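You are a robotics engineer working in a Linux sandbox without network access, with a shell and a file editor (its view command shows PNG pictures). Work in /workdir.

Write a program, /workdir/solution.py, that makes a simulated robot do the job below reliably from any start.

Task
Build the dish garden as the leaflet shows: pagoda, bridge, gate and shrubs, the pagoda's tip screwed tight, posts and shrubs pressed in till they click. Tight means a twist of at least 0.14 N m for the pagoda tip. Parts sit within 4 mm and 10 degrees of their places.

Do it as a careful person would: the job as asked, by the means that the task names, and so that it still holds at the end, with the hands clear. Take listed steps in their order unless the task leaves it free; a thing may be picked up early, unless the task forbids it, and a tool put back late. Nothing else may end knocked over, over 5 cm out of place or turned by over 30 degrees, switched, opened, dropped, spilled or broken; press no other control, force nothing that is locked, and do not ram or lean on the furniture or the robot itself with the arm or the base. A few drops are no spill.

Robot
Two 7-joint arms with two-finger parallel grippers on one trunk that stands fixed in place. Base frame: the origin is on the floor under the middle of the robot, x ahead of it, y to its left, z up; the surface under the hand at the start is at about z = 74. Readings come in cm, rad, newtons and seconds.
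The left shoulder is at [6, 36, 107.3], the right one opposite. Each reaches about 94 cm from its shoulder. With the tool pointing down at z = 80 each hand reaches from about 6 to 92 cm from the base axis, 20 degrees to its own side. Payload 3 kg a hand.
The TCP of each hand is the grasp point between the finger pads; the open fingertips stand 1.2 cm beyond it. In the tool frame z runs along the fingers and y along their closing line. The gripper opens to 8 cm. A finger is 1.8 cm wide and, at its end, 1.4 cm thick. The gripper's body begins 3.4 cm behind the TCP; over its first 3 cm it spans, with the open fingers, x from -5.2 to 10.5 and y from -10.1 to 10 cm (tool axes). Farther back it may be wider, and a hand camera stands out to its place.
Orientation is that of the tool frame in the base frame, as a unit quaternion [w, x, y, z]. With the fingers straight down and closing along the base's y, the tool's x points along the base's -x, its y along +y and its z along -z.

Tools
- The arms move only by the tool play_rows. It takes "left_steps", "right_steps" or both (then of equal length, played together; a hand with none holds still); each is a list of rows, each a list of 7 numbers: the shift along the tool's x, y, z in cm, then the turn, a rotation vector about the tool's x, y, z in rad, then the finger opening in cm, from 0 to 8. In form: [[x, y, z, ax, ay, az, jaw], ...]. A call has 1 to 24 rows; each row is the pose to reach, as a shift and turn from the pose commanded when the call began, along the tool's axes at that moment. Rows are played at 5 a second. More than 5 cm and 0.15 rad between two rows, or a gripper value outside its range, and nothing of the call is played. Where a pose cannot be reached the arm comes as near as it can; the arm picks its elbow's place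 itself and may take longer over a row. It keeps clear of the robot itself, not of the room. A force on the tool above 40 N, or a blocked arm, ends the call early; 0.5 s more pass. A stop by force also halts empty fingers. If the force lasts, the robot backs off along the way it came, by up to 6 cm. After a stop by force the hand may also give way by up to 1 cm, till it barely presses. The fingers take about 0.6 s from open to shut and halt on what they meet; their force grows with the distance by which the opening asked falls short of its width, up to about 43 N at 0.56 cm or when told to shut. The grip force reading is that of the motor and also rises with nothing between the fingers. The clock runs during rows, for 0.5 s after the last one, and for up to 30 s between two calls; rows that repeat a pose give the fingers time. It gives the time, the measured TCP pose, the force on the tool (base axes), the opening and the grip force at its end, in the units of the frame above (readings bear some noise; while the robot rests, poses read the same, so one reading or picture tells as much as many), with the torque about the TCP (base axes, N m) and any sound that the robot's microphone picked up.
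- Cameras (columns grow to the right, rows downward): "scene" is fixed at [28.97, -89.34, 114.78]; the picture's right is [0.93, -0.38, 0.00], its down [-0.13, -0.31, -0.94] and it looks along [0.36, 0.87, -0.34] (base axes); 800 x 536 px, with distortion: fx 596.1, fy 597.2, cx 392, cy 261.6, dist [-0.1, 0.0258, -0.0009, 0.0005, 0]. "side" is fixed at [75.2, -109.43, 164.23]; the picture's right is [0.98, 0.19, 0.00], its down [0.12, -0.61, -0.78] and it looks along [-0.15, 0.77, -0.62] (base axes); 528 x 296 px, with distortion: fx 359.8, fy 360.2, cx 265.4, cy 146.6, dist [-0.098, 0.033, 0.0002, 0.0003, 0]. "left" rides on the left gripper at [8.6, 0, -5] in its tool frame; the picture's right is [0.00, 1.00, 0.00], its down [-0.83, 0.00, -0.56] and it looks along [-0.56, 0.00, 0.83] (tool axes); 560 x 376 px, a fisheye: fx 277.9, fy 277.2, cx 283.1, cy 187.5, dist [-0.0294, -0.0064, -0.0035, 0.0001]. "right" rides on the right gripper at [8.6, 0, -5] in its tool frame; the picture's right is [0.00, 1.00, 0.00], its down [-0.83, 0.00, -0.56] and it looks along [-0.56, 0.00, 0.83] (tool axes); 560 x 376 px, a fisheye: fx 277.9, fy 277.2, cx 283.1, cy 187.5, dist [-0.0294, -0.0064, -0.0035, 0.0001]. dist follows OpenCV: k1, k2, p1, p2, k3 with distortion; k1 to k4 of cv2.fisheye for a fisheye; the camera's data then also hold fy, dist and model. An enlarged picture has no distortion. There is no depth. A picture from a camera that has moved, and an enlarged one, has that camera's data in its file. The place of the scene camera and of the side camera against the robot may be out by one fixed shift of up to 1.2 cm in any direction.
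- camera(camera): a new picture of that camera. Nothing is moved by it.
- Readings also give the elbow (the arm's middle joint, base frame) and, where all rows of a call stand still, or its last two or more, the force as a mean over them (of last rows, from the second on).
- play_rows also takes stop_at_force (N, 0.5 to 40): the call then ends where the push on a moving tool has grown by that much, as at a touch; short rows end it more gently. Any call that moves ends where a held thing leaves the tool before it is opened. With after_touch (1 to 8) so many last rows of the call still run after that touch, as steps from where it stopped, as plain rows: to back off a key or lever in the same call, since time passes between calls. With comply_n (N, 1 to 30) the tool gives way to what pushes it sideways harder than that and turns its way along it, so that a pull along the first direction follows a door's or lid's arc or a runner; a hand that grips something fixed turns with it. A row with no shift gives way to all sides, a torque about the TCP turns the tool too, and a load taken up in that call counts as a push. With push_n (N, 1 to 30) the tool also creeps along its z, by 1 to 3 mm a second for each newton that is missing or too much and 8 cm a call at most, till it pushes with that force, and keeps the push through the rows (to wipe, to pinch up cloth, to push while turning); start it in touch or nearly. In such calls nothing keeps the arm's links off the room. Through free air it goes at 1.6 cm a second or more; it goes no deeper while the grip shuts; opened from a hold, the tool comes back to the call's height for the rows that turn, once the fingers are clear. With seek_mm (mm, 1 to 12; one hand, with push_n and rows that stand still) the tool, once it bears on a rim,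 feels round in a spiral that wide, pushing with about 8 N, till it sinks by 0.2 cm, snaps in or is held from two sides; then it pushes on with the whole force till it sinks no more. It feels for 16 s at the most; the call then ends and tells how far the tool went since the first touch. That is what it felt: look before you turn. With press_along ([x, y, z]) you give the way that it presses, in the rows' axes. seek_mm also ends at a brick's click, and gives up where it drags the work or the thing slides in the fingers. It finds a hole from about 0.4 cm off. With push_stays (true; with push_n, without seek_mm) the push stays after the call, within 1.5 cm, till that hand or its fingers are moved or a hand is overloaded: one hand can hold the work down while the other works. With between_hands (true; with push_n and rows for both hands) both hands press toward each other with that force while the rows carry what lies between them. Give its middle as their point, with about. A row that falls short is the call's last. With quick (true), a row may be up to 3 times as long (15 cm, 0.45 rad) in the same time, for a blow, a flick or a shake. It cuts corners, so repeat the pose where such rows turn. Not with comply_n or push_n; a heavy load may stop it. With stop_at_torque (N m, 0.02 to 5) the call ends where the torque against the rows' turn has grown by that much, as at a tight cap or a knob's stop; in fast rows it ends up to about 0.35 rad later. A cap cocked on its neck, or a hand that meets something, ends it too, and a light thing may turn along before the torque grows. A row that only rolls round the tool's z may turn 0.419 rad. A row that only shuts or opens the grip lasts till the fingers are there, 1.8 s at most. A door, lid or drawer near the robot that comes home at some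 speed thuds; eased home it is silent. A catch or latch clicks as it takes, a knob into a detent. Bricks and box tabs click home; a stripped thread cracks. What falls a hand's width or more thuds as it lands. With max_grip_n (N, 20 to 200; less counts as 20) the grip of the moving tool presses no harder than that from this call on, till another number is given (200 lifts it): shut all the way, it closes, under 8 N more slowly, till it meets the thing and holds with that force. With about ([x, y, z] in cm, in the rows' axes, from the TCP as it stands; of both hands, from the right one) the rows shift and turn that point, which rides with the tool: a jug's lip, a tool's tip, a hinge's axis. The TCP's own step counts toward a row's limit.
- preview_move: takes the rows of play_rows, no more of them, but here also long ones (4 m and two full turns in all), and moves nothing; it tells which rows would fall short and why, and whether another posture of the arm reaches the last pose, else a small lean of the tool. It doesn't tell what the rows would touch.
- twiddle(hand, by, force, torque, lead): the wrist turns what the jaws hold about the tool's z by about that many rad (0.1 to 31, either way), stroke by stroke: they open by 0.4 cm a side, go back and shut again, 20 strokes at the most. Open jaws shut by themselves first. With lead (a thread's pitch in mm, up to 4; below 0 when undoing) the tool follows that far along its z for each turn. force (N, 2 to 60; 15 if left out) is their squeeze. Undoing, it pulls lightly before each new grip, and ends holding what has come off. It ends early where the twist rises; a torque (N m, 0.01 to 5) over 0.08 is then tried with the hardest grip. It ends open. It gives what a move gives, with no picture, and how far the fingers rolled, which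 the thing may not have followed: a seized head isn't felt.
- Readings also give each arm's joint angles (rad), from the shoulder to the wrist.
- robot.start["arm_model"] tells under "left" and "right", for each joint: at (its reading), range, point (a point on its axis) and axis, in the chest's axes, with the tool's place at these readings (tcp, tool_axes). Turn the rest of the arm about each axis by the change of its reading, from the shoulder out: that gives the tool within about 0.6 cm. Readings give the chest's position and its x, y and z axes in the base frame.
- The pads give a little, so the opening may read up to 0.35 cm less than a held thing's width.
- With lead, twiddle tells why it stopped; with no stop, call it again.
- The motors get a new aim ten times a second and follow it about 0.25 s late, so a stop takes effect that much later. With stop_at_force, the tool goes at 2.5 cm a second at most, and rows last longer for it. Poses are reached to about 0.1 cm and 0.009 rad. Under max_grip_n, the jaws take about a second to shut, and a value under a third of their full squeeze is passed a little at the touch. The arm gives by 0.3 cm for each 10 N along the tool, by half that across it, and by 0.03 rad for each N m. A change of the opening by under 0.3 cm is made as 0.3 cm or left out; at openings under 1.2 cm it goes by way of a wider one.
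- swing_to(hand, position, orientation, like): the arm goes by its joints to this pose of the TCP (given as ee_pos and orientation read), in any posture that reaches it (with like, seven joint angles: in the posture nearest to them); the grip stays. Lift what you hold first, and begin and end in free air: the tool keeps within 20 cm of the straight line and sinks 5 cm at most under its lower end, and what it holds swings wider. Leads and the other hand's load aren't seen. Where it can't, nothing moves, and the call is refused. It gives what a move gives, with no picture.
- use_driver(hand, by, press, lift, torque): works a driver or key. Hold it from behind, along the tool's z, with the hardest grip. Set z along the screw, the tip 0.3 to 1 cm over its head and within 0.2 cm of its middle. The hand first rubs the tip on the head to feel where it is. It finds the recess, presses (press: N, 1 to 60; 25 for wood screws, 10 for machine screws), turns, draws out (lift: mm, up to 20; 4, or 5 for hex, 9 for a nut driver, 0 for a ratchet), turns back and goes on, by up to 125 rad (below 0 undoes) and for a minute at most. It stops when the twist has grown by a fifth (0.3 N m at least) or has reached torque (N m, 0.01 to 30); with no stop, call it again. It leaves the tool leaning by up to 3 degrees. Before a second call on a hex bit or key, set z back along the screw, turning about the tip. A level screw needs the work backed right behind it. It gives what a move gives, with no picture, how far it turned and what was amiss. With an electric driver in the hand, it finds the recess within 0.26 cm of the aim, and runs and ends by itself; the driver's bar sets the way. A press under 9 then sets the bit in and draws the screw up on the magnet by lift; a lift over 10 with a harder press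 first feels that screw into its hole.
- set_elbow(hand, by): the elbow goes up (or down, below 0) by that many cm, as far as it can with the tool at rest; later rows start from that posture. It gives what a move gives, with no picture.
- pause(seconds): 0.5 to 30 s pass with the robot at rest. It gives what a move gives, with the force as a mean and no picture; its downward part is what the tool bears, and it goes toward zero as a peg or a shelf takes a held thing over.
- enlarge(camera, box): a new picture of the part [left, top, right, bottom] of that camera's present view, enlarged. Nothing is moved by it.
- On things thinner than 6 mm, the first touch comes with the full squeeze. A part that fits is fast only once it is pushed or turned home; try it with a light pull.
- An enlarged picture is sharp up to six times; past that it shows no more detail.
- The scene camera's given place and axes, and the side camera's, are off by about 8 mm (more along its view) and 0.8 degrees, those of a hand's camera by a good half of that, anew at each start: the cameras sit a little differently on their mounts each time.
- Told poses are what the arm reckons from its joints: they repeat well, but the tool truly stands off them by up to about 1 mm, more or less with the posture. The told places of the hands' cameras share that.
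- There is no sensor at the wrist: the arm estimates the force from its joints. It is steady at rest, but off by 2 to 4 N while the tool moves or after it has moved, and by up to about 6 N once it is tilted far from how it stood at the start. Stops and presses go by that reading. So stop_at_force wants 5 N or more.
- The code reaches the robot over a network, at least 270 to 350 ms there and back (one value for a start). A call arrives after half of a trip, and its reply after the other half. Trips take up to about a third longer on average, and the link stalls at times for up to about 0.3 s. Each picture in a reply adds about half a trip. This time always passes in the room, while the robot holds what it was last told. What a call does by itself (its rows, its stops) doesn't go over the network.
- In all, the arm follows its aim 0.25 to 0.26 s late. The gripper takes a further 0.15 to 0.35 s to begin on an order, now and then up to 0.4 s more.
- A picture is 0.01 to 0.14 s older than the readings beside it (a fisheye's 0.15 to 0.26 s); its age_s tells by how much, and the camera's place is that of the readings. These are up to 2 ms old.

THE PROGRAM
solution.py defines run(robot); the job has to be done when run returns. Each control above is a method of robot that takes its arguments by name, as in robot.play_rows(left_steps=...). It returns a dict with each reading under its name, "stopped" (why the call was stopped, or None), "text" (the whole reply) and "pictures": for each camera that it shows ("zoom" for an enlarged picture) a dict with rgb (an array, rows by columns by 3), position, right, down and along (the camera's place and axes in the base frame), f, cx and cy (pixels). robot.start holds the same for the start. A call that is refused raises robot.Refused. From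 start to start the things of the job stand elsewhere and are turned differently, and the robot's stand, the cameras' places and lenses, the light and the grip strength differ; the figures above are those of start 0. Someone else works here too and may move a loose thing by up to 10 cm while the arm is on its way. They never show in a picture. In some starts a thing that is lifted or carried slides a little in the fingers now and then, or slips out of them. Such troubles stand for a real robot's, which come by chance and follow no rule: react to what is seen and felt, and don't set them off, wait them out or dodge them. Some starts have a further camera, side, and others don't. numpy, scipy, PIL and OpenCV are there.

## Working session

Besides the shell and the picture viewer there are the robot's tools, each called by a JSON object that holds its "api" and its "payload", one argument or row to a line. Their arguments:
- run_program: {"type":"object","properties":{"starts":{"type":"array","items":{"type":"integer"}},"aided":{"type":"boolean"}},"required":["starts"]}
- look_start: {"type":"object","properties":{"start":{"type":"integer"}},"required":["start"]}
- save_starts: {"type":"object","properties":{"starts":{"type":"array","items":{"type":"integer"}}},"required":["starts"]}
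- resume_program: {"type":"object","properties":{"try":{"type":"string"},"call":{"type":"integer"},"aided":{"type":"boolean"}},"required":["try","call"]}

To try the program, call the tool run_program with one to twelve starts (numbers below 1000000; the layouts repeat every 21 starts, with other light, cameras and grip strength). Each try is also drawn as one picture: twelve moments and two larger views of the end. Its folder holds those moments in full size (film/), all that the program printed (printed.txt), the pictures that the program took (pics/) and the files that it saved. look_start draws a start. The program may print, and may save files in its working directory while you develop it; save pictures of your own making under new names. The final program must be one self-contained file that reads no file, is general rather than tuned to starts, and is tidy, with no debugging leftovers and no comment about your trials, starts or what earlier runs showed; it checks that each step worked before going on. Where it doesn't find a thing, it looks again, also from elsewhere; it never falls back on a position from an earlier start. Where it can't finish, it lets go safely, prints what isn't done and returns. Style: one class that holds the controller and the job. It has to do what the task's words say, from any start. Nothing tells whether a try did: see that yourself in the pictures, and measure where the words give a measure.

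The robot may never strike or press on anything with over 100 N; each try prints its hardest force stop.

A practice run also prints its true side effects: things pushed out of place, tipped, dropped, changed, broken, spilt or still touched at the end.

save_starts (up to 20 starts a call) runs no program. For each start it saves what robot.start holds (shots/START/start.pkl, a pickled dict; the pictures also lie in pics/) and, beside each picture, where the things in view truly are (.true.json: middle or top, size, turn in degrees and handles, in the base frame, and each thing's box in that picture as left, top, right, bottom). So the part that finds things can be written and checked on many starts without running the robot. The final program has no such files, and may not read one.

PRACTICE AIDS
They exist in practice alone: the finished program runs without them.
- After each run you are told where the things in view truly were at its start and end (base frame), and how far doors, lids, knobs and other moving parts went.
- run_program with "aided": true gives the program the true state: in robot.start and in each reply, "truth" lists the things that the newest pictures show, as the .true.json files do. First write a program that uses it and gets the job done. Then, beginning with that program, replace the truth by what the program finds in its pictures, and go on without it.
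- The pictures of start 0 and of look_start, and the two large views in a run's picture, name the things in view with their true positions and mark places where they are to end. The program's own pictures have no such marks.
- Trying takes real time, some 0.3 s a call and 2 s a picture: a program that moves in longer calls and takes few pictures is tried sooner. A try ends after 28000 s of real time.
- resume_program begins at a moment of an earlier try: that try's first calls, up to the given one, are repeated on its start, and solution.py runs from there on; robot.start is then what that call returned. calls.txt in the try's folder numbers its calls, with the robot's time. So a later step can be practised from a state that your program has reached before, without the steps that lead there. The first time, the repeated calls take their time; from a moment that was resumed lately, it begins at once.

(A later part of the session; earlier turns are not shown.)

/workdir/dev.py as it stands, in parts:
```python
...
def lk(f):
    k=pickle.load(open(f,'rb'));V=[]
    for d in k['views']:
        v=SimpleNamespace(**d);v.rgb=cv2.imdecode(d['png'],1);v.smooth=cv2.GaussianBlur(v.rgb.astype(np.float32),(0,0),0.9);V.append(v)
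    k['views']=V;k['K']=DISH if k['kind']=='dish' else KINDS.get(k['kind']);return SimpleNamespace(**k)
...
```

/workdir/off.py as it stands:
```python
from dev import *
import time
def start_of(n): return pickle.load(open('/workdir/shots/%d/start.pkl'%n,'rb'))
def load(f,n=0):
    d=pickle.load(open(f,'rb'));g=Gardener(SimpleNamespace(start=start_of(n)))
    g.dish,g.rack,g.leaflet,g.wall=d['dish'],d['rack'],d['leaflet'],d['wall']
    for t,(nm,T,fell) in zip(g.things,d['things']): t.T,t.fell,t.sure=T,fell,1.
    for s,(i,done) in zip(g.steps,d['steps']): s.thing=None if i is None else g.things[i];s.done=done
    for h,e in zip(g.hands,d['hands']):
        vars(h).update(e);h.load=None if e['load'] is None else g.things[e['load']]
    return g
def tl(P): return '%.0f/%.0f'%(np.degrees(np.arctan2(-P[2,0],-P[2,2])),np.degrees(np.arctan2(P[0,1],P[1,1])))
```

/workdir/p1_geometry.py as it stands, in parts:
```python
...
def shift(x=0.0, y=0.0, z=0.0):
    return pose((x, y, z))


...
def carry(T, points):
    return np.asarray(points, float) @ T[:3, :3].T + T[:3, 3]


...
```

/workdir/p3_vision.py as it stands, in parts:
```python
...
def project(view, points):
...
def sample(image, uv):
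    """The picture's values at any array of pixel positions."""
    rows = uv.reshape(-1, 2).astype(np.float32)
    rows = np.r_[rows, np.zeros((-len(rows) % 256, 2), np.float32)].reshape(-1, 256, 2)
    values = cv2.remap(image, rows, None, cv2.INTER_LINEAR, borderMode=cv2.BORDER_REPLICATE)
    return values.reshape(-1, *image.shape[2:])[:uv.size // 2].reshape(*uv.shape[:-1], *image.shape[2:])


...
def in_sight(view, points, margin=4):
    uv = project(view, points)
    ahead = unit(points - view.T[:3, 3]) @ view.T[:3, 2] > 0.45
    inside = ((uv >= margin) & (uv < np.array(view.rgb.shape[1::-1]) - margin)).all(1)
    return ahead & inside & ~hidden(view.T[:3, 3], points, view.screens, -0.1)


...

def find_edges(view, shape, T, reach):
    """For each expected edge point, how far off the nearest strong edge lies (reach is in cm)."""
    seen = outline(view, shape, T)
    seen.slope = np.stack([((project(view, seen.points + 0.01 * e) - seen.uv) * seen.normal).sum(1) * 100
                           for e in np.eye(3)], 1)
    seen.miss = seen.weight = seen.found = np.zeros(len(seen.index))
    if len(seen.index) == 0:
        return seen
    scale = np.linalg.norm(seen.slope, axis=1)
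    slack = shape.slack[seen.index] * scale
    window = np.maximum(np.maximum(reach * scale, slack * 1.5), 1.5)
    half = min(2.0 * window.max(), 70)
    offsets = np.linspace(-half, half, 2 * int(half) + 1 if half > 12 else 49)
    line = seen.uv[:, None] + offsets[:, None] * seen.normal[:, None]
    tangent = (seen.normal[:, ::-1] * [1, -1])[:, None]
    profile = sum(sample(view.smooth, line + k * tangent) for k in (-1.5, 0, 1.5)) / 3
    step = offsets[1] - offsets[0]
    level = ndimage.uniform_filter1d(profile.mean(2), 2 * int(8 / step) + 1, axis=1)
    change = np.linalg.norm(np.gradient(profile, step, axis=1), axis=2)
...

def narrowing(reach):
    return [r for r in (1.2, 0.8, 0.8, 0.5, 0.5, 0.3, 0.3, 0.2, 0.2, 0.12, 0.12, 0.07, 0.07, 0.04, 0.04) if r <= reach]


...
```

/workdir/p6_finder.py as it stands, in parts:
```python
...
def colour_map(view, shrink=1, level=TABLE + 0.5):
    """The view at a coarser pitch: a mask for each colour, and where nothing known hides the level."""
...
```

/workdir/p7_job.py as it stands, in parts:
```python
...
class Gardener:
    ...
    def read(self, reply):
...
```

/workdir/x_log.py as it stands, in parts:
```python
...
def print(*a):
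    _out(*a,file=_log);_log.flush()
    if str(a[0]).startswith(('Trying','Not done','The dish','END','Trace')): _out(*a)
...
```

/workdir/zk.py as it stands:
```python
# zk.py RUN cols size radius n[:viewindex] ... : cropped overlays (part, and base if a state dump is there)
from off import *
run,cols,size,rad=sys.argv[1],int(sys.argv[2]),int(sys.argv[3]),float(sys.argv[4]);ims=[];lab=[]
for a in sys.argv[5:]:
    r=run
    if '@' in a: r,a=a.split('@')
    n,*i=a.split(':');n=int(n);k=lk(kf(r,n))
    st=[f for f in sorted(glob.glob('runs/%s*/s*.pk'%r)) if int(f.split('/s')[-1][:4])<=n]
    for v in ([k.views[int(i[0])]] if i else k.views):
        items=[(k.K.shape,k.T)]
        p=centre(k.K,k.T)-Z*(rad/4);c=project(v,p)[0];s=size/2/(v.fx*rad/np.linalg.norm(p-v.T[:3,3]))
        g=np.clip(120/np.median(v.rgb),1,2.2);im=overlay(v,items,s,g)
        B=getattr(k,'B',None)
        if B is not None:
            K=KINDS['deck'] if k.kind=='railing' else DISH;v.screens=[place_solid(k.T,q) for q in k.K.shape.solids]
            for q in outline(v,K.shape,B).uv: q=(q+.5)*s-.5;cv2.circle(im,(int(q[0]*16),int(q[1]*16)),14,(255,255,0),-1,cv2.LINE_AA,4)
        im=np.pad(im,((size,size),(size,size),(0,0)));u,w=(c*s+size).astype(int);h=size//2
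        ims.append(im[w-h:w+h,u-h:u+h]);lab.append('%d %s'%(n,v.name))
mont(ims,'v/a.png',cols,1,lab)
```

View /workdir/start0/pics/000_scene.png

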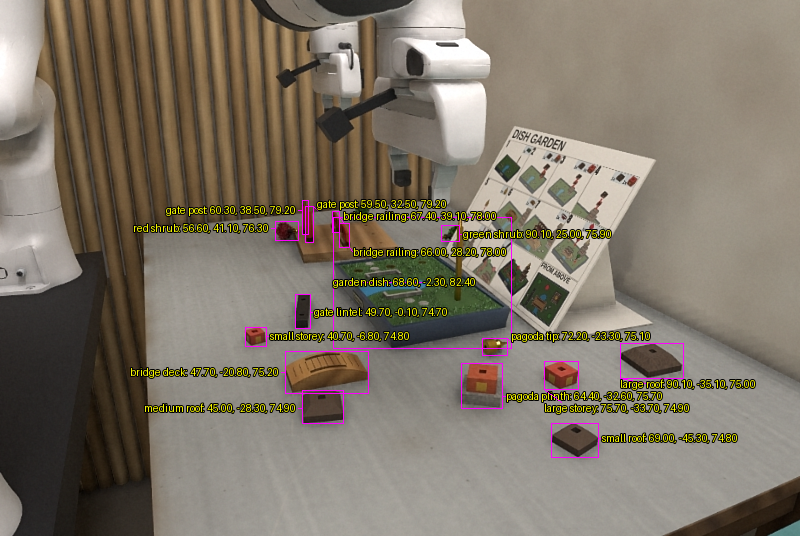

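```bash
cd /workdir && grep -v "ident #" runs/034_start1/log.txt | cut -c1-200 | sed -n 1,175p
```

```text
calib 7 share 0.99 [68.96 -2.76 73.99] -89.35 [array([-0.06,  0.2 , -0.32,  0.55, -0.26,  0.23]), array([-0.14,  0.08,  0.13,  0.07,  0.39,  0.05])]
survey t 66.4 dish [ 68.96  -2.76 -89.35] rack [ 75.1   27.51 -89.96] leaflet [ 82.85  -6.02 -89.18] wall 59.5
    confirm #30 railing 0.96 d [-0.03  0.12  0.  ] 0.1
    confirm #31 railing 0.95 d [-0.06  0.11 -0.  ] 0.0
    confirm #32 post 0.97 d [-0.01  0.12  0.  ] 0.6
    confirm #33 post 0.99 d [-0.01  0.13  0.  ] 0.1
  find_parts #68 []
== #68 t152 plinth plan 1.36 right w3.6 -42/96 seat -42/-91  0.1s
    confirm #71 plinth 0.94 d [0.04 0.03 0.  ] 0.1
    held #76 0.99 w 3.56 d(tool) [ 0.07  0.11 -0.08] [ 0.   -0.04  0.01]
   plan 1.02 right w3.6 -42/96 seat -42/-91  0.1s
    reg D 0.99 [ 0.02 -0.1  -0.  ] | r 0.99 [ 0.   -0.05  0.  ] | l 0.99 [-0.02  0.05  0.01]
    held #80 0.97 w 3.56 d(tool) [-0.04 -0.02 -0.03] [-0.1   0.2   0.02] r 1.00 l 0.96
      #85 r [ 73.14 -11.36  92.7 ] F [0.2 0.6 0.8] w 3.56 | stop | 
      #86 r [ 73.13 -11.51  90.76] F [-1.9  1.   0.7] w 3.56 | stop | 
      #87 r [ 73.13 -11.4   90.03] F [ 0.  -0.2  0.7] w 3.56 | stop | 
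      #88 r [ 73.13 -11.41  90.03] F [-2.8  0.4  1.6] w 3.56 | stop | 
    lower left 9.32 [-0.04  0.01]
    reg D 0.98 [ 0.   -0.03  0.  ] | r 0.99 [-0.04 -0.03 -0.01] | l 0.99 [-0.01  0.1   0.04]
    held #91 0.97 w 3.56 d(tool) [ 0.02 -0.01  0.  ] [-0.08  0.17  0.06] r 1.00 l 0.96
      #95 r [ 73.16 -11.39  81.15] F [-0.8  0.2  2.1] w 3.56 | stop | 
      #96 r [ 73.15 -11.46  81.19] F [-0.8  0.5  2.1] w 3.56 | stop | 
    lower left 0.49 [-0.   -0.01]
    reg D 0.93 [-0.03 -0.02  0.  ] | r 0.97 [-0.02  0.    0.01] | l 0.98 [0.01 0.14 0.05]
    check #100 1.00 like 0.70 [ 0.03  0.03 -0.03] [ 0.12 -0.21  0.18]
== #100 t230 large roof plan 1.26 right w5.8 -48/41 seat -48/-91  0.1s
    confirm #103 large roof 0.91 d [-0.04  0.06  0.01] 0.1
    held #108 0.93 w 5.76 d(tool) [ 0.07  0.12 -0.04] [-0.05  0.05  0.06]
   plan 0.58 right w5.8 -48/41 seat -48/-91  0.1s
    reg D 0.99 [0.04 0.04 0.  ] | r 1.00 [-0.05 -0.03  0.03] | l 0.99 [-0.02  0.07  0.03]
    held #112 0.96 w 5.76 d(tool) [-0.01 -0.07 -0.05] [-0.13  0.33  0.09] r 0.95 l 0.99
      #117 r [ 73.15 -11.36  82.21] F [-0.5  0.2  1.7] w 5.76 | stop | 
      #118 r [ 73.15 -11.32  82.19] F [-0.4  0.4  2.3] w 5.76 | stop | 
    lower left 0.03 [0.01 0.05]
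    reg D 0.95 [-0.05 -0.03  0.  ] | r 0.95 [-0.02  0.    0.01] | l 0.99 [0.02 0.11 0.03]
    check #122 0.96 like 0.59 [-0.01 -0.01 -0.03] [ 0.04 -0.22  0.15]
== #122 t285 large storey plan 1.47 right w3.1 -42/119 seat -42/-91  0.1s
    confirm #126 large storey 1.00 d [0.06 0.05 0.01] 0.3
    held #131 1.00 w 3.1 d(tool) [ 0.05  0.12 -0.06] [ 0.06 -0.03 -0.02]
   plan 0.87 right w3.1 -42/118 seat -42/-91  0.1s
    reg D 0.99 [ 0.05 -0.02  0.  ] | r 1.00 [-0.04 -0.04  0.  ] | l 1.00 [0.02 0.05 0.  ]
    held #135 1.00 w 3.1 d(tool) [-0.02 -0.04 -0.05] [ 0.03  0.31 -0.01] r 1.00 l 1.00
      #140 r [ 73.15 -11.47  90.82] F [-0.1 -0.1  1.4] w 3.1 | stop | 
      #141 r [ 73.14 -11.45  90.77] F [-0.4  0.   1. ] w 3.1 | stop | 
    lower left 6.46 [-0.03 -0.  ]
      #142 r [ 72.8  -11.59  84.31] F [0.4 0.9 2.9] w 3.1 | it sank and bears again, or is held from two sid |  the right tool went since the first touch: [-0.33, -0.14, -0.01]
    seek left 0.00 [-0.37 -0.14]
    reg D 0.80 [-0.19 -0.13 -0.  ] | r 0.96 [-0.15 -0.04  0.02] | l 0.99 [-0.07  0.07  0.03]
    check #146 1.00 like 0.73 [ 0.17 -0.19 -0.01] [ 0.24 -0.3  -0.29]
== #146 t360 medium roof plan 1.18 right w4.7 -48/61 seat -48/-91  0.1s
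    confirm #149 medium roof 0.83 d [0.04 0.13 0.  ] 0.3
    held #154 0.90 w 4.64 d(tool) [ 0.01  0.12 -0.06] [-0.18 -0.21  0.13]
   plan 0.48 right w4.6 -48/61 seat -48/-90  0.1s
    reg D 0.99 [-0.07  0.01  0.  ] | r 0.99 [-0.03 -0.04  0.  ] | l 0.99 [-0.01  0.04  0.01]
    held #159 0.96 w 4.62 d(tool) [-0.2  -0.06  0.4 ] [-0.14 -0.91  0.04] r 0.96 l 0.96
      #165 r [ 72.83 -11.27  86.54] F [-0.1  1.8  3. ] w 4.62 | stop | 
      #166 r [ 72.85 -11.26  86.54] F [0.  1.7 3. ] w 4.62 | stop | 
    lower left 0.01 [-0.03 -0.01]
    reg D 0.96 [-0.04 -0.04  0.  ] | r 0.98 [-0.03 -0.02  0.02] | l 0.98 [0.02 0.1  0.03]
    check #170 0.95 like 0.52 [ 0.05 -0.04 -0.02] [ 0.1  -0.2   0.14]
== #170 t419 small storey plan 0.76 right w2.3 -42/-23 seat -42/-90  0.2s
    confirm #173 small storey 1.00 d [-0.17  0.05  0.  ] 0.3
    held #178 1.00 w 2.28 d(tool) [ 0.04  0.11 -0.06] [-0.    0.07  0.01]
   plan 0.48 right w2.3 -42/-23 seat -42/-90  0.1s
    reg D 1.00 [-0.    0.02  0.  ] | r 1.00 [-0.03 -0.01  0.01] | l 1.00 [0.04 0.04 0.01]
    held #181 0.98 w 2.28 d(tool) [-0.03 -0.03 -0.02] [-0.04 -0.1   0.05] r 1.00 l 0.93
      #185 r [ 72.82 -11.51  88.02] F [-0.5 -0.2  3.5] w 2.28 | stop | 
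      #186 r [ 72.87 -11.56  88.  ] F [0.3 0.1 2.5] w 2.28 | stop | 
    lower left -0.02 [ 0.02 -0.  ]
    reg D 0.94 [-0.   -0.01  0.  ] | r 0.99 [-0.02 -0.    0.02] | l 0.97 [0.02 0.09 0.03]
    check #190 1.00 like 0.64 [ 0.04  0.04 -0.  ] [ 0.73 -0.61 -0.15]
== #190 t468 small roof plan 0.32 right w3.6 15/-11 seat 15/180  0.1s
    confirm #193 small roof 0.93 d [-0.01  0.1   0.01] 0.0
    held #198 0.93 w 3.52 d(tool) [ 0.02  0.11 -0.  ] [-0.02 -0.   -0.03]
   plan 0.00 right w3.5 15/-11 seat 15/180  0.1s
    reg D 0.99 [ 0.06 -0.04 -0.  ] | r 1.00 [-0.02 -0.03 -0.02] | l 0.99 [ 0.    0.05 -0.01]
    held #202 0.93 w 3.52 d(tool) [ 0.09 -0.   -0.16] [-0.04  0.23 -0.01] r 0.92 l 0.94
      #205 r [ 72.68 -11.5   89.5 ] F [-0.7 -0.8  1.6] w 3.52 | stop | 
      #206 r [ 72.68 -11.46  89.51] F [-0.2 -0.8  1.9] w 3.52 | stop | 
    lower left 0.02 [ 0.03 -0.  ]
    reg D 0.98 [-0.02 -0.03 -0.  ] | r 0.99 [-0.02 -0.02 -0.02] | l 0.97 [-0.01  0.09 -0.  ]
    check #210 0.94 like 0.64 [ 0.05 -0.03 -0.02] [ 0.48 -0.26 -0.08]
== #210 t516 tip plan 0.67 right w2.1 -28/-42 seat 62/-120  0.4s
    confirm #213 tip 1.00 d [-0.01  0.01  0.  ] 0.4
    held #218 0.99 w 2.12 d(tool) [ 0.04  0.12 -0.05] [-0.33  0.12  0.61]
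   plan 0.45 right w2.1 -28/-42 seat 62/-120  0.1s
    reg D 1.00 [-0.01  0.06 -0.  ] | r 0.92 [-0.03 -0.02 -0.02] | l 1.00 [0.01 0.06 0.01]
    held #222 1.00 w 2.12 d(tool) [-0.18 -0.05  0.14] [-0.17 -0.03  0.33] r 1.00 l 1.00
      #227 r [ 73.23 -12.05  92.19] F [ 0.8 -1.4 -0.3] w 2.12 | stop | 
      #228 r [ 73.23 -12.14  92.17] F [ 1.2 -1.8 -0.8] w 2.12 | stop | 
    lower left 0.97 [ 0.05 -0.06]
      #229 r [ 73.04 -11.93  91.27] F [1.8 0.1 0.2] w 2.12 | it sank and bears again, or is held from two sid |  the right tool went since the first touch: [-0.19, 0.22, -0.92]
    seek left 0.07 [-0.14  0.15]
      #236 r [ 72.81 -11.49  91.16] F [ 0.9 -0.9  1. ] w 3.2 |  |  fingers rolled: 18.85
      #237 r [ 72.79 -11.58  91.14] F [0.6 0.2 0.9] w 3.2 | the twist at the wrist rose to the torque |  fingers rolled: 0.035
    reg D 0.99 [-0.02  0.02  0.  ] | r 0.99 [-0.03  0.04 -0.04] | l 0.99 [0.02 0.04 0.02]
    check #241 0.99 like 0.83 [-0.06 -0.03 -0.24] [0.19 0.58 0.19]
== #241 t663 deck plan 0.10 right w5.0 -15/-41 seat -15/-90  0.2s
    confirm #244 deck 1.00 d [-0.02  0.05  0.01] 0.1
    held #249 1.00 w 5.0 d(tool) [ 0.01  0.14 -0.01] [-0.03  0.11  0.11]
   plan 0.02 right w5.0 -15/-41 seat -15/-90  0.1s
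    reg D 0.97 [-0.04  0.04  0.  ] | r 1.00 [ 0.   -0.02  0.01] | l 0.99 [-0.    0.07 -0.  ]
    held #252 0.99 w 5.0 d(tool) [-0.02 -0.04 -0.03] [-0.06  0.02  0.12] r 1.00 l 0.98
      #254 r [65.37 -1.9  78.85] F [0.5 0.4 1.2] w 5.0 | stop | 
      #255 r [65.34 -1.95 78.84] F [ 0.6 -0.3  0.9] w 5.0 | stop | 
    lower left -0.03 [-0.02  0.01]
    reg D 0.98 [ 0.01  0.02 -0.  ] | r 1.00 [ 0.01 -0.02  0.01] | l 0.99 [-0.03  0.06  0.01]
    check #259 1.00 like 0.92 [-0.02 -0.03 -0.02] [ 0.09 -0.03  0.14]
== #259 t700 railing plan 0.58 left w0.5 15/90 seat 15/90  0.1s
== #259 t700 railing plan 0.36 left w0.5 -28/90 seat -28/-90  0.1s
    confirm #262 railing 1.00 d [0.01 0.01 0.  ] 0.1
    held #267 1.00 w 0.5 d(tool) [ 0.03  0.   -0.1 ] [ 0.04  0.24 -0.02]
   plan 0.23 left w0.5 -28/90 seat -28/-90  0.0s
    reg l 0.98 [-0.04 -0.04 -0.  ] | r 0.90 [0.01 0.03 0.02]
    held #271 0.95 w 0.5 d(tool) [-0.14  0.02 -0.09] [-0.01 -1.49  0.21] l 0.96 r 0.95
      #274 l [66.95 -2.05 81.47] F [ 0.7 -0.1  0. ] w 0.5 | stop | 
      #275 l [67.   -2.07 81.45] F [-0.6 -0.2 -0.7] w 0.5 | stop | 
    lower left 0.18 [ 0.04 -0.04]
    reg l 1.00 [ 0.01  0.05 -0.02] | r 0.88 [ 0.03 -0.    0.02]
    check #279 0.99 like 0.95 [ 0.15 -0.1   0.05] [-1.6  -0.12 -0.3 ]
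== #279 t746 railing plan 0.58 left w0.5 15/90 seat 15/90  0.1s
    confirm #283 railing 1.00 d [0.02 0.21 0.  ] 0.1
    held #288 0.97 w 0.5 d(tool) [ 0.28 -0.02 -0.16] [ 0.14  0.98 -0.01]
   plan 0.04 left w0.5 15/90 seat 16/90  0.0s
    reg l 0.93 [ 0.03 -0.07  0.05] | r 0.86 [ 0.04 -0.01  0.02]
    held #291 0.92 w 0.5 d(tool) [-0.18 -0.04  0.04] [ 0.03 -1.45 -0.08] l 0.94 r 0.91
      #296 l [63.57 -0.3  82.55] F [ 0.2  0.  -0.6] w 0.5 | stop | 
      #297 l [63.59 -0.31 82.57] F [0.6 0.2 0.1] w 0.5 | stop | 
    lower left 1.22 [0.01 0.01]
      #298 l [63.75 -0.02 81.78] F [-0.7 -0.2  0.7] w 0.5 | it sank and bears again, or is held from two sid |  the left tool went since the first touch: [0.1, 0.33, -0.8]
    seek left 0.43 [0.17 0.3 ]
    reg l 0.90 [ 0.12 -0.08 -0.  ] | r 0.82 [ 0.12 -0.04  0.03]
    check #302 0.87 like 0.78 [-0.09 -0.    0.04] [-0.51 -0.5  -0.29]
== #302 t794 red shrub plan 2.30 left w3.8 -53/139 seat 37/105  0.4s
    confirm #305 red shrub 0.96 d [-0.14 -0.04 -0.  ] 0.1
    held #310 0.97 w 4.0 d(tool) [ 0.03 -0.09  0.03] [ 0.36 -0.11 -0.27]
   plan 0.27 left w4.0 -53/139 seat 37/105  0.0s
    reg D 0.87 [-0.01  0.12  0.  ] | l 0.96 [ 0.01  0.08 -0.11] | r 0.98 [ 0.01 -0.01  0.03]
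    held #314 0.96 w 4.0 d(tool) [ 0.1   0.05 -0.14] [ 0.09 -0.49 -0.07] l 0.95 r 0.96
      #319 l [74.58 -0.99 80.52] F [ 1.  -0.2  0.8] w 4.0 | stop | 
      #320 l [74.53 -0.98 80.52] F [0.7 1.6 0.2] w 4.0 | stop | 
    lower left 0.21 [-0.    0.02]
      #324 l [74.56 -0.95 80.35] F [ 5.3 -1.4 -1.9] w 4.0 |  | snap
    press True calls 4 [ 0.03  0.03 -0.17]
    reg D 0.93 [0.   0.02 0.  ] | l 0.97 [ 0.01  0.03 -0.09] | r 0.98 [-0.   -0.02  0.03]
    check #328 0.92 like 0.12 [-0.06  0.03 -0.02] [-0.02 -0.24  0.05]
Trying again: the red shrub does not sit in its place.
  find_parts #338 [('red shrub', np.float64(0.48))]
== #338 t893 red shrub plan 3.42 left w1.2 -15/153 rest -15/30 [36.56 15.83 75.89] 1.7s
    confirm #342 red shrub 0.33 d [-0.98 -0.53 -0.  ] 20.5
Trying again: the red shrub is no longer where it was.
  find_parts #353 [('red shrub', np.float64(0.42))]
== #353 t948 red shrub plan 3.73 left w3.8 0/135 rest -0/0 [48.07 20.38 75.89] 1.9s
    confirm #356 red shrub 0.48 d [-1.37 -1.23  0.  ] 2.9
      #360 l [74.07 -1.71 83.22] F [-0.2  0.7  0.3] w 3.86 |  | pop
    held #361 0.84 w 3.86 d(tool) [ 0.12 -0.01 -0.09] [ 1.38 -2.38 -0.89]
   plan 3.30 left w3.9 0/132 rest -2/1 [48.08 20.36 75.68] 1.0s
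      #363 l [48.12 20.38 77.19] F [ 1.5  1.7 -0.9] w 3.86 | stop | 
      #364 l [48.13 20.38 77.19] F [ 1.6  1.4 -1.4] w 3.86 | stop | 
    confirm #367 red shrub 0.13 d [ 1.29 -1.28 -0.  ] 5.6
  find_parts #370 []
== #370 t993 red shrub plan inf 1.2s
Trying again: the red shrub can't be reached.
== #370 t993 red shrub plan inf 1.2s
Trying again: the red shrub can't be reached.
== #370 t993 red shrub plan inf 1.2s
Trying again: the red shrub can't be reached.
Trace debug abort at red shrub
END t 993.3 calls 370 real 1022
```

```bash
cd /workdir && grep -H -B3 -E "slipped|shifted in" runs/0[23]*/log.txt | grep -v "ident #" | cut -c6-190 | head -70; python3 zk.py 034_start1 4 330 4.5 328 302 && cp v/a.png v/b.png
```

```text
032_start1/log.txt-Trying again: the right hand did not get to its place.
032_start1/log.txt-   plan 22.00 right w2.6 -0/-60 rest -0/-60 [ 77.08 -33.    77.26] 0.1s
032_start1/log.txt-      #92 r [ 77.16 -32.99  78.69] F [-0.3 -0.7  1.2] w 0.0 | the force on the tool changed by as much as was  | 
032_start1/log.txt:Trying again: the plinth slipped out of the fingers.

032_start1/log.txt-      #143 r [ 77.11 -32.81  81.4 ] F [ 0.8 -1.8  1.1] w 2.72 | the held thing left the tool; the commanded pose | 
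032_start1/log.txt-    held #144 0.42 w 2.72 d(tool) [0. 0. 0.] [0. 0. 0.]
032_start1/log.txt-   plan 22.00 right w2.7 0/-0 rest -0/90 [ 77.   -32.99  77.3 ] 0.2s
032_start1/log.txt:Trying again: the plinth slipped out of the fingers.

034_start6/log.txt-    held #67 1.00 w 3.56 d(tool) [ 0.07 -0.01 -0.06] [ 0.    0.06 -0.  ]
034_start6/log.txt-   plan 1.18 right w3.6 -42/-22 seat -42/89  0.2s
034_start6/log.txt-      #68 r [ 70.07 -44.86  89.66] F [ 2.3 -0.2 -0.3] w 2.36 | the held thing left the tool; the commanded pose | 
034_start6/log.txt:Trying again: the plinth slipped out of the fingers.

034_start6/log.txt-== #183 t429 small storey plan 0.86 right w2.3 -28/32 seat -28/-91  0.2s
034_start6/log.txt-    confirm #185 small storey 1.00 d [-0.04 -0.02  0.  ] 0.3
034_start6/log.txt-      #189 r [ 71.89 -37.73  79.68] F [ 0.7 -0.6 -0.2] w 1.74 | the held thing left the tool; the commanded pose | 
034_start6/log.txt:Trying again: the small storey slipped out of the fingers.

034_start6/log.txt-    held #203 1.00 w 2.26 d(tool) [ 0.08  0.   -0.07] [-0.02 -0.1   0.01]
034_start6/log.txt-   plan 0.60 right w2.3 -28/31 seat -28/-91  0.1s
034_start6/log.txt-      #204 r [ 70.85 -36.24  93.83] F [ 0.3 -0.2 -0.1] w 1.33 | the held thing left the tool; the commanded pose | thud
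034_start6/log.txt:Trying again: the small storey slipped out of the fingers.
```

View /workdir/v/b.png

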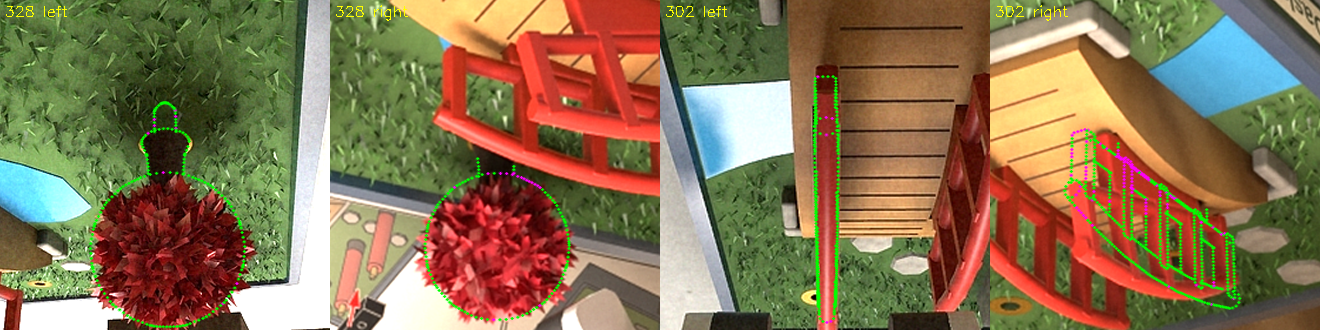

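```bash
cd /workdir && cat > t9.py <<'E'
from off import *
def core(kind,pitch=0.16):
    lo,hi=kind.hull.min(0),kind.hull.max(0)
    P=np.random.default_rng(0).uniform(lo,hi,(3000,3))
    ins=np.any([(P@s[:,:3].T<s[:,3]-0.08*(np.abs(s[:,2])<2)).all(1) for s in kind.shape.solids],0)
    return P[ins][:300]
def filled(v,kind,T,masks):
    P=carry(T,core(kind));P=P[in_sight(v,P)]
    if len(P)<10: return np.nan
    m=masks[kind.colour]|masks['red']&(kind.colour=='crimson')|masks['crimson']&(kind.colour=='red')
    return sample(m.astype(np.float32),project(v,P)).mean()
def fitness(v,shape,T):
    s=find_edges(v,shape,T,.04)
    if not len(s.index): return np.nan
    st=s.strength
    return np.mean((s.found>0)*st**2/(st**2+4))
src=open('p3_vision.py').read();i=src.index('def find_edges');j=src.index('def narrowing')
exec(src[i:j].replace("    return seen\n\n\n","    seen.strength=strength\n    return seen\n\n\n"))
for f in sorted(glob.glob('runs/034*/k*_check.pk')):
    k=lk(f);out=[]
    for v in k.views:
        M=colour_map(v).masks
        out.append('%s fill %.2f (%.2f) fit %.2f (%.2f)'%(v.name[0],filled(v,k.K,k.T,M),filled(v,k.K,k.T@shift(0,0,5),M),fitness(v,k.K.shape,k.T),fitness(v,k.K.shape,k.T@shift(.3,.3,.3))))
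    print(f[14:21],'%-12s'%k.kind,' | '.join(out))
E
python3 t9.py
```

```text
1/k0100 plinth       r fill 0.83 (0.50) fit 0.90 (0.32) | l fill 0.41 (0.00) fit 0.79 (0.35)
1/k0122 large roof   r fill 0.67 (0.42) fit 0.49 (0.17) | l fill 0.91 (nan) fit 0.80 (0.20)
1/k0146 large storey r fill 1.00 (0.51) fit 0.91 (0.12) | l fill 0.73 (0.00) fit 0.87 (0.35)
1/k0170 medium roof  r fill 0.69 (0.43) fit 0.43 (0.16) | l fill 0.85 (0.00) fit 0.81 (0.25)
1/k0190 small storey r fill 1.00 (0.26) fit 0.90 (0.18) | l fill 0.61 (0.00) fit 0.84 (0.37)
1/k0210 small roof   r fill 0.89 (0.79) fit 0.64 (0.28) | l fill 0.60 (0.37) fit 0.75 (0.21)
1/k0241 tip          r fill 0.99 (0.01) fit 0.78 (0.33) | l fill 0.99 (0.00) fit 0.91 (0.32)
1/k0259 deck         r fill 0.97 (0.34) fit 0.92 (0.43) | l fill 0.94 (0.03) fit 0.93 (0.44)
1/k0279 railing      l fill 1.00 (0.85) fit 0.85 (0.43) | r fill 1.00 (0.00) fit 0.67 (0.46)
1/k0302 railing      l fill 1.00 (0.49) fit 0.83 (0.63) | r fill 0.79 (0.06) fit 0.39 (0.38)
1/k0328 red shrub    l fill 0.95 (0.23) fit 0.74 (0.56) | r fill 0.96 (0.01) fit 0.71 (0.56)
2/k0084 plinth       r fill 0.87 (0.44) fit 0.85 (0.25) | l fill 0.40 (0.00) fit 0.71 (0.27)
2/k0108 large roof   r fill 0.86 (0.42) fit 0.47 (0.10) | l fill 0.82 (0.38) fit 0.59 (0.14)
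2/k0133 large storey l fill 1.00 (0.55) fit 0.93 (0.05) | r fill 0.83 (0.00) fit 0.80 (0.35)
2/k0158 medium roof  r fill 0.96 (0.37) fit 0.46 (0.12) | l fill 0.75 (0.09) fit 0.64 (0.17)
2/k0181 small storey r fill 0.99 (0.24) fit 0.92 (0.06) | l fill 0.58 (0.00) fit 0.72 (0.30)
2/k0227 small roof   r fill 0.31 (0.19) fit 0.75 (0.24) | l fill 0.33 (0.05) fit 0.60 (0.17)
4/k0092 plinth       r fill 0.88 (0.43) fit 0.88 (0.25) | l fill 0.44 (0.00) fit 0.76 (0.22)
4/k0115 large roof   r fill 0.96 (0.43) fit 0.38 (0.13) | l fill 0.87 (0.08) fit 0.66 (0.13)
4/k0144 large storey r fill 1.00 (0.46) fit 0.86 (0.08) | l fill 0.75 (0.00) fit 0.75 (0.28)
4/k0164 medium roof  r fill 0.97 (0.33) fit 0.37 (0.14) | l fill 0.77 (0.04) fit 0.63 (0.16)
4/k0185 small storey r fill 0.97 (0.00) fit 0.82 (0.21) | l fill 0.66 (0.00) fit 0.72 (0.18)
4/k0204 small roof   r fill 0.78 (0.07) fit 0.62 (0.17) | l fill 0.36 (0.66) fit 0.61 (0.14)
6/k0098 plinth       r fill 0.88 (0.43) fit 0.89 (0.29) | l fill 0.41 (0.00) fit 0.72 (0.21)
6/k0136 large roof   r fill 0.98 (0.44) fit 0.43 (0.17) | l fill 0.87 (0.04) fit 0.64 (0.17)
6/k0160 large storey r fill 1.00 (0.48) fit 0.82 (0.09) | l fill 0.71 (0.00) fit 0.77 (0.33)
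6/k0183 medium roof  r fill 0.96 (0.34) fit 0.37 (0.17) | l fill 0.84 (0.06) fit 0.63 (0.17)
6/k0230 small storey r fill 0.99 (0.07) fit 0.89 (0.15) | l fill 0.61 (0.00) fit 0.85 (0.35)
6/k0253 small roof   r fill 0.84 (0.02) fit 0.54 (0.20) | l fill 0.50 (0.50) fit 0.65 (0.17)
6/k0286 tip          r fill 0.98 (0.00) fit 0.64 (0.41) | l fill 0.99 (0.00) fit 0.65 (0.31)
6/k0307 deck         r fill 0.97 (0.35) fit 0.93 (0.43) | l fill 0.96 (0.02) fit 0.93 (0.47)
6/k0331 railing      l fill 0.25 (0.00) fit 0.71 (0.27) | r fill 1.00 (0.00) fit 0.62 (0.46)
```

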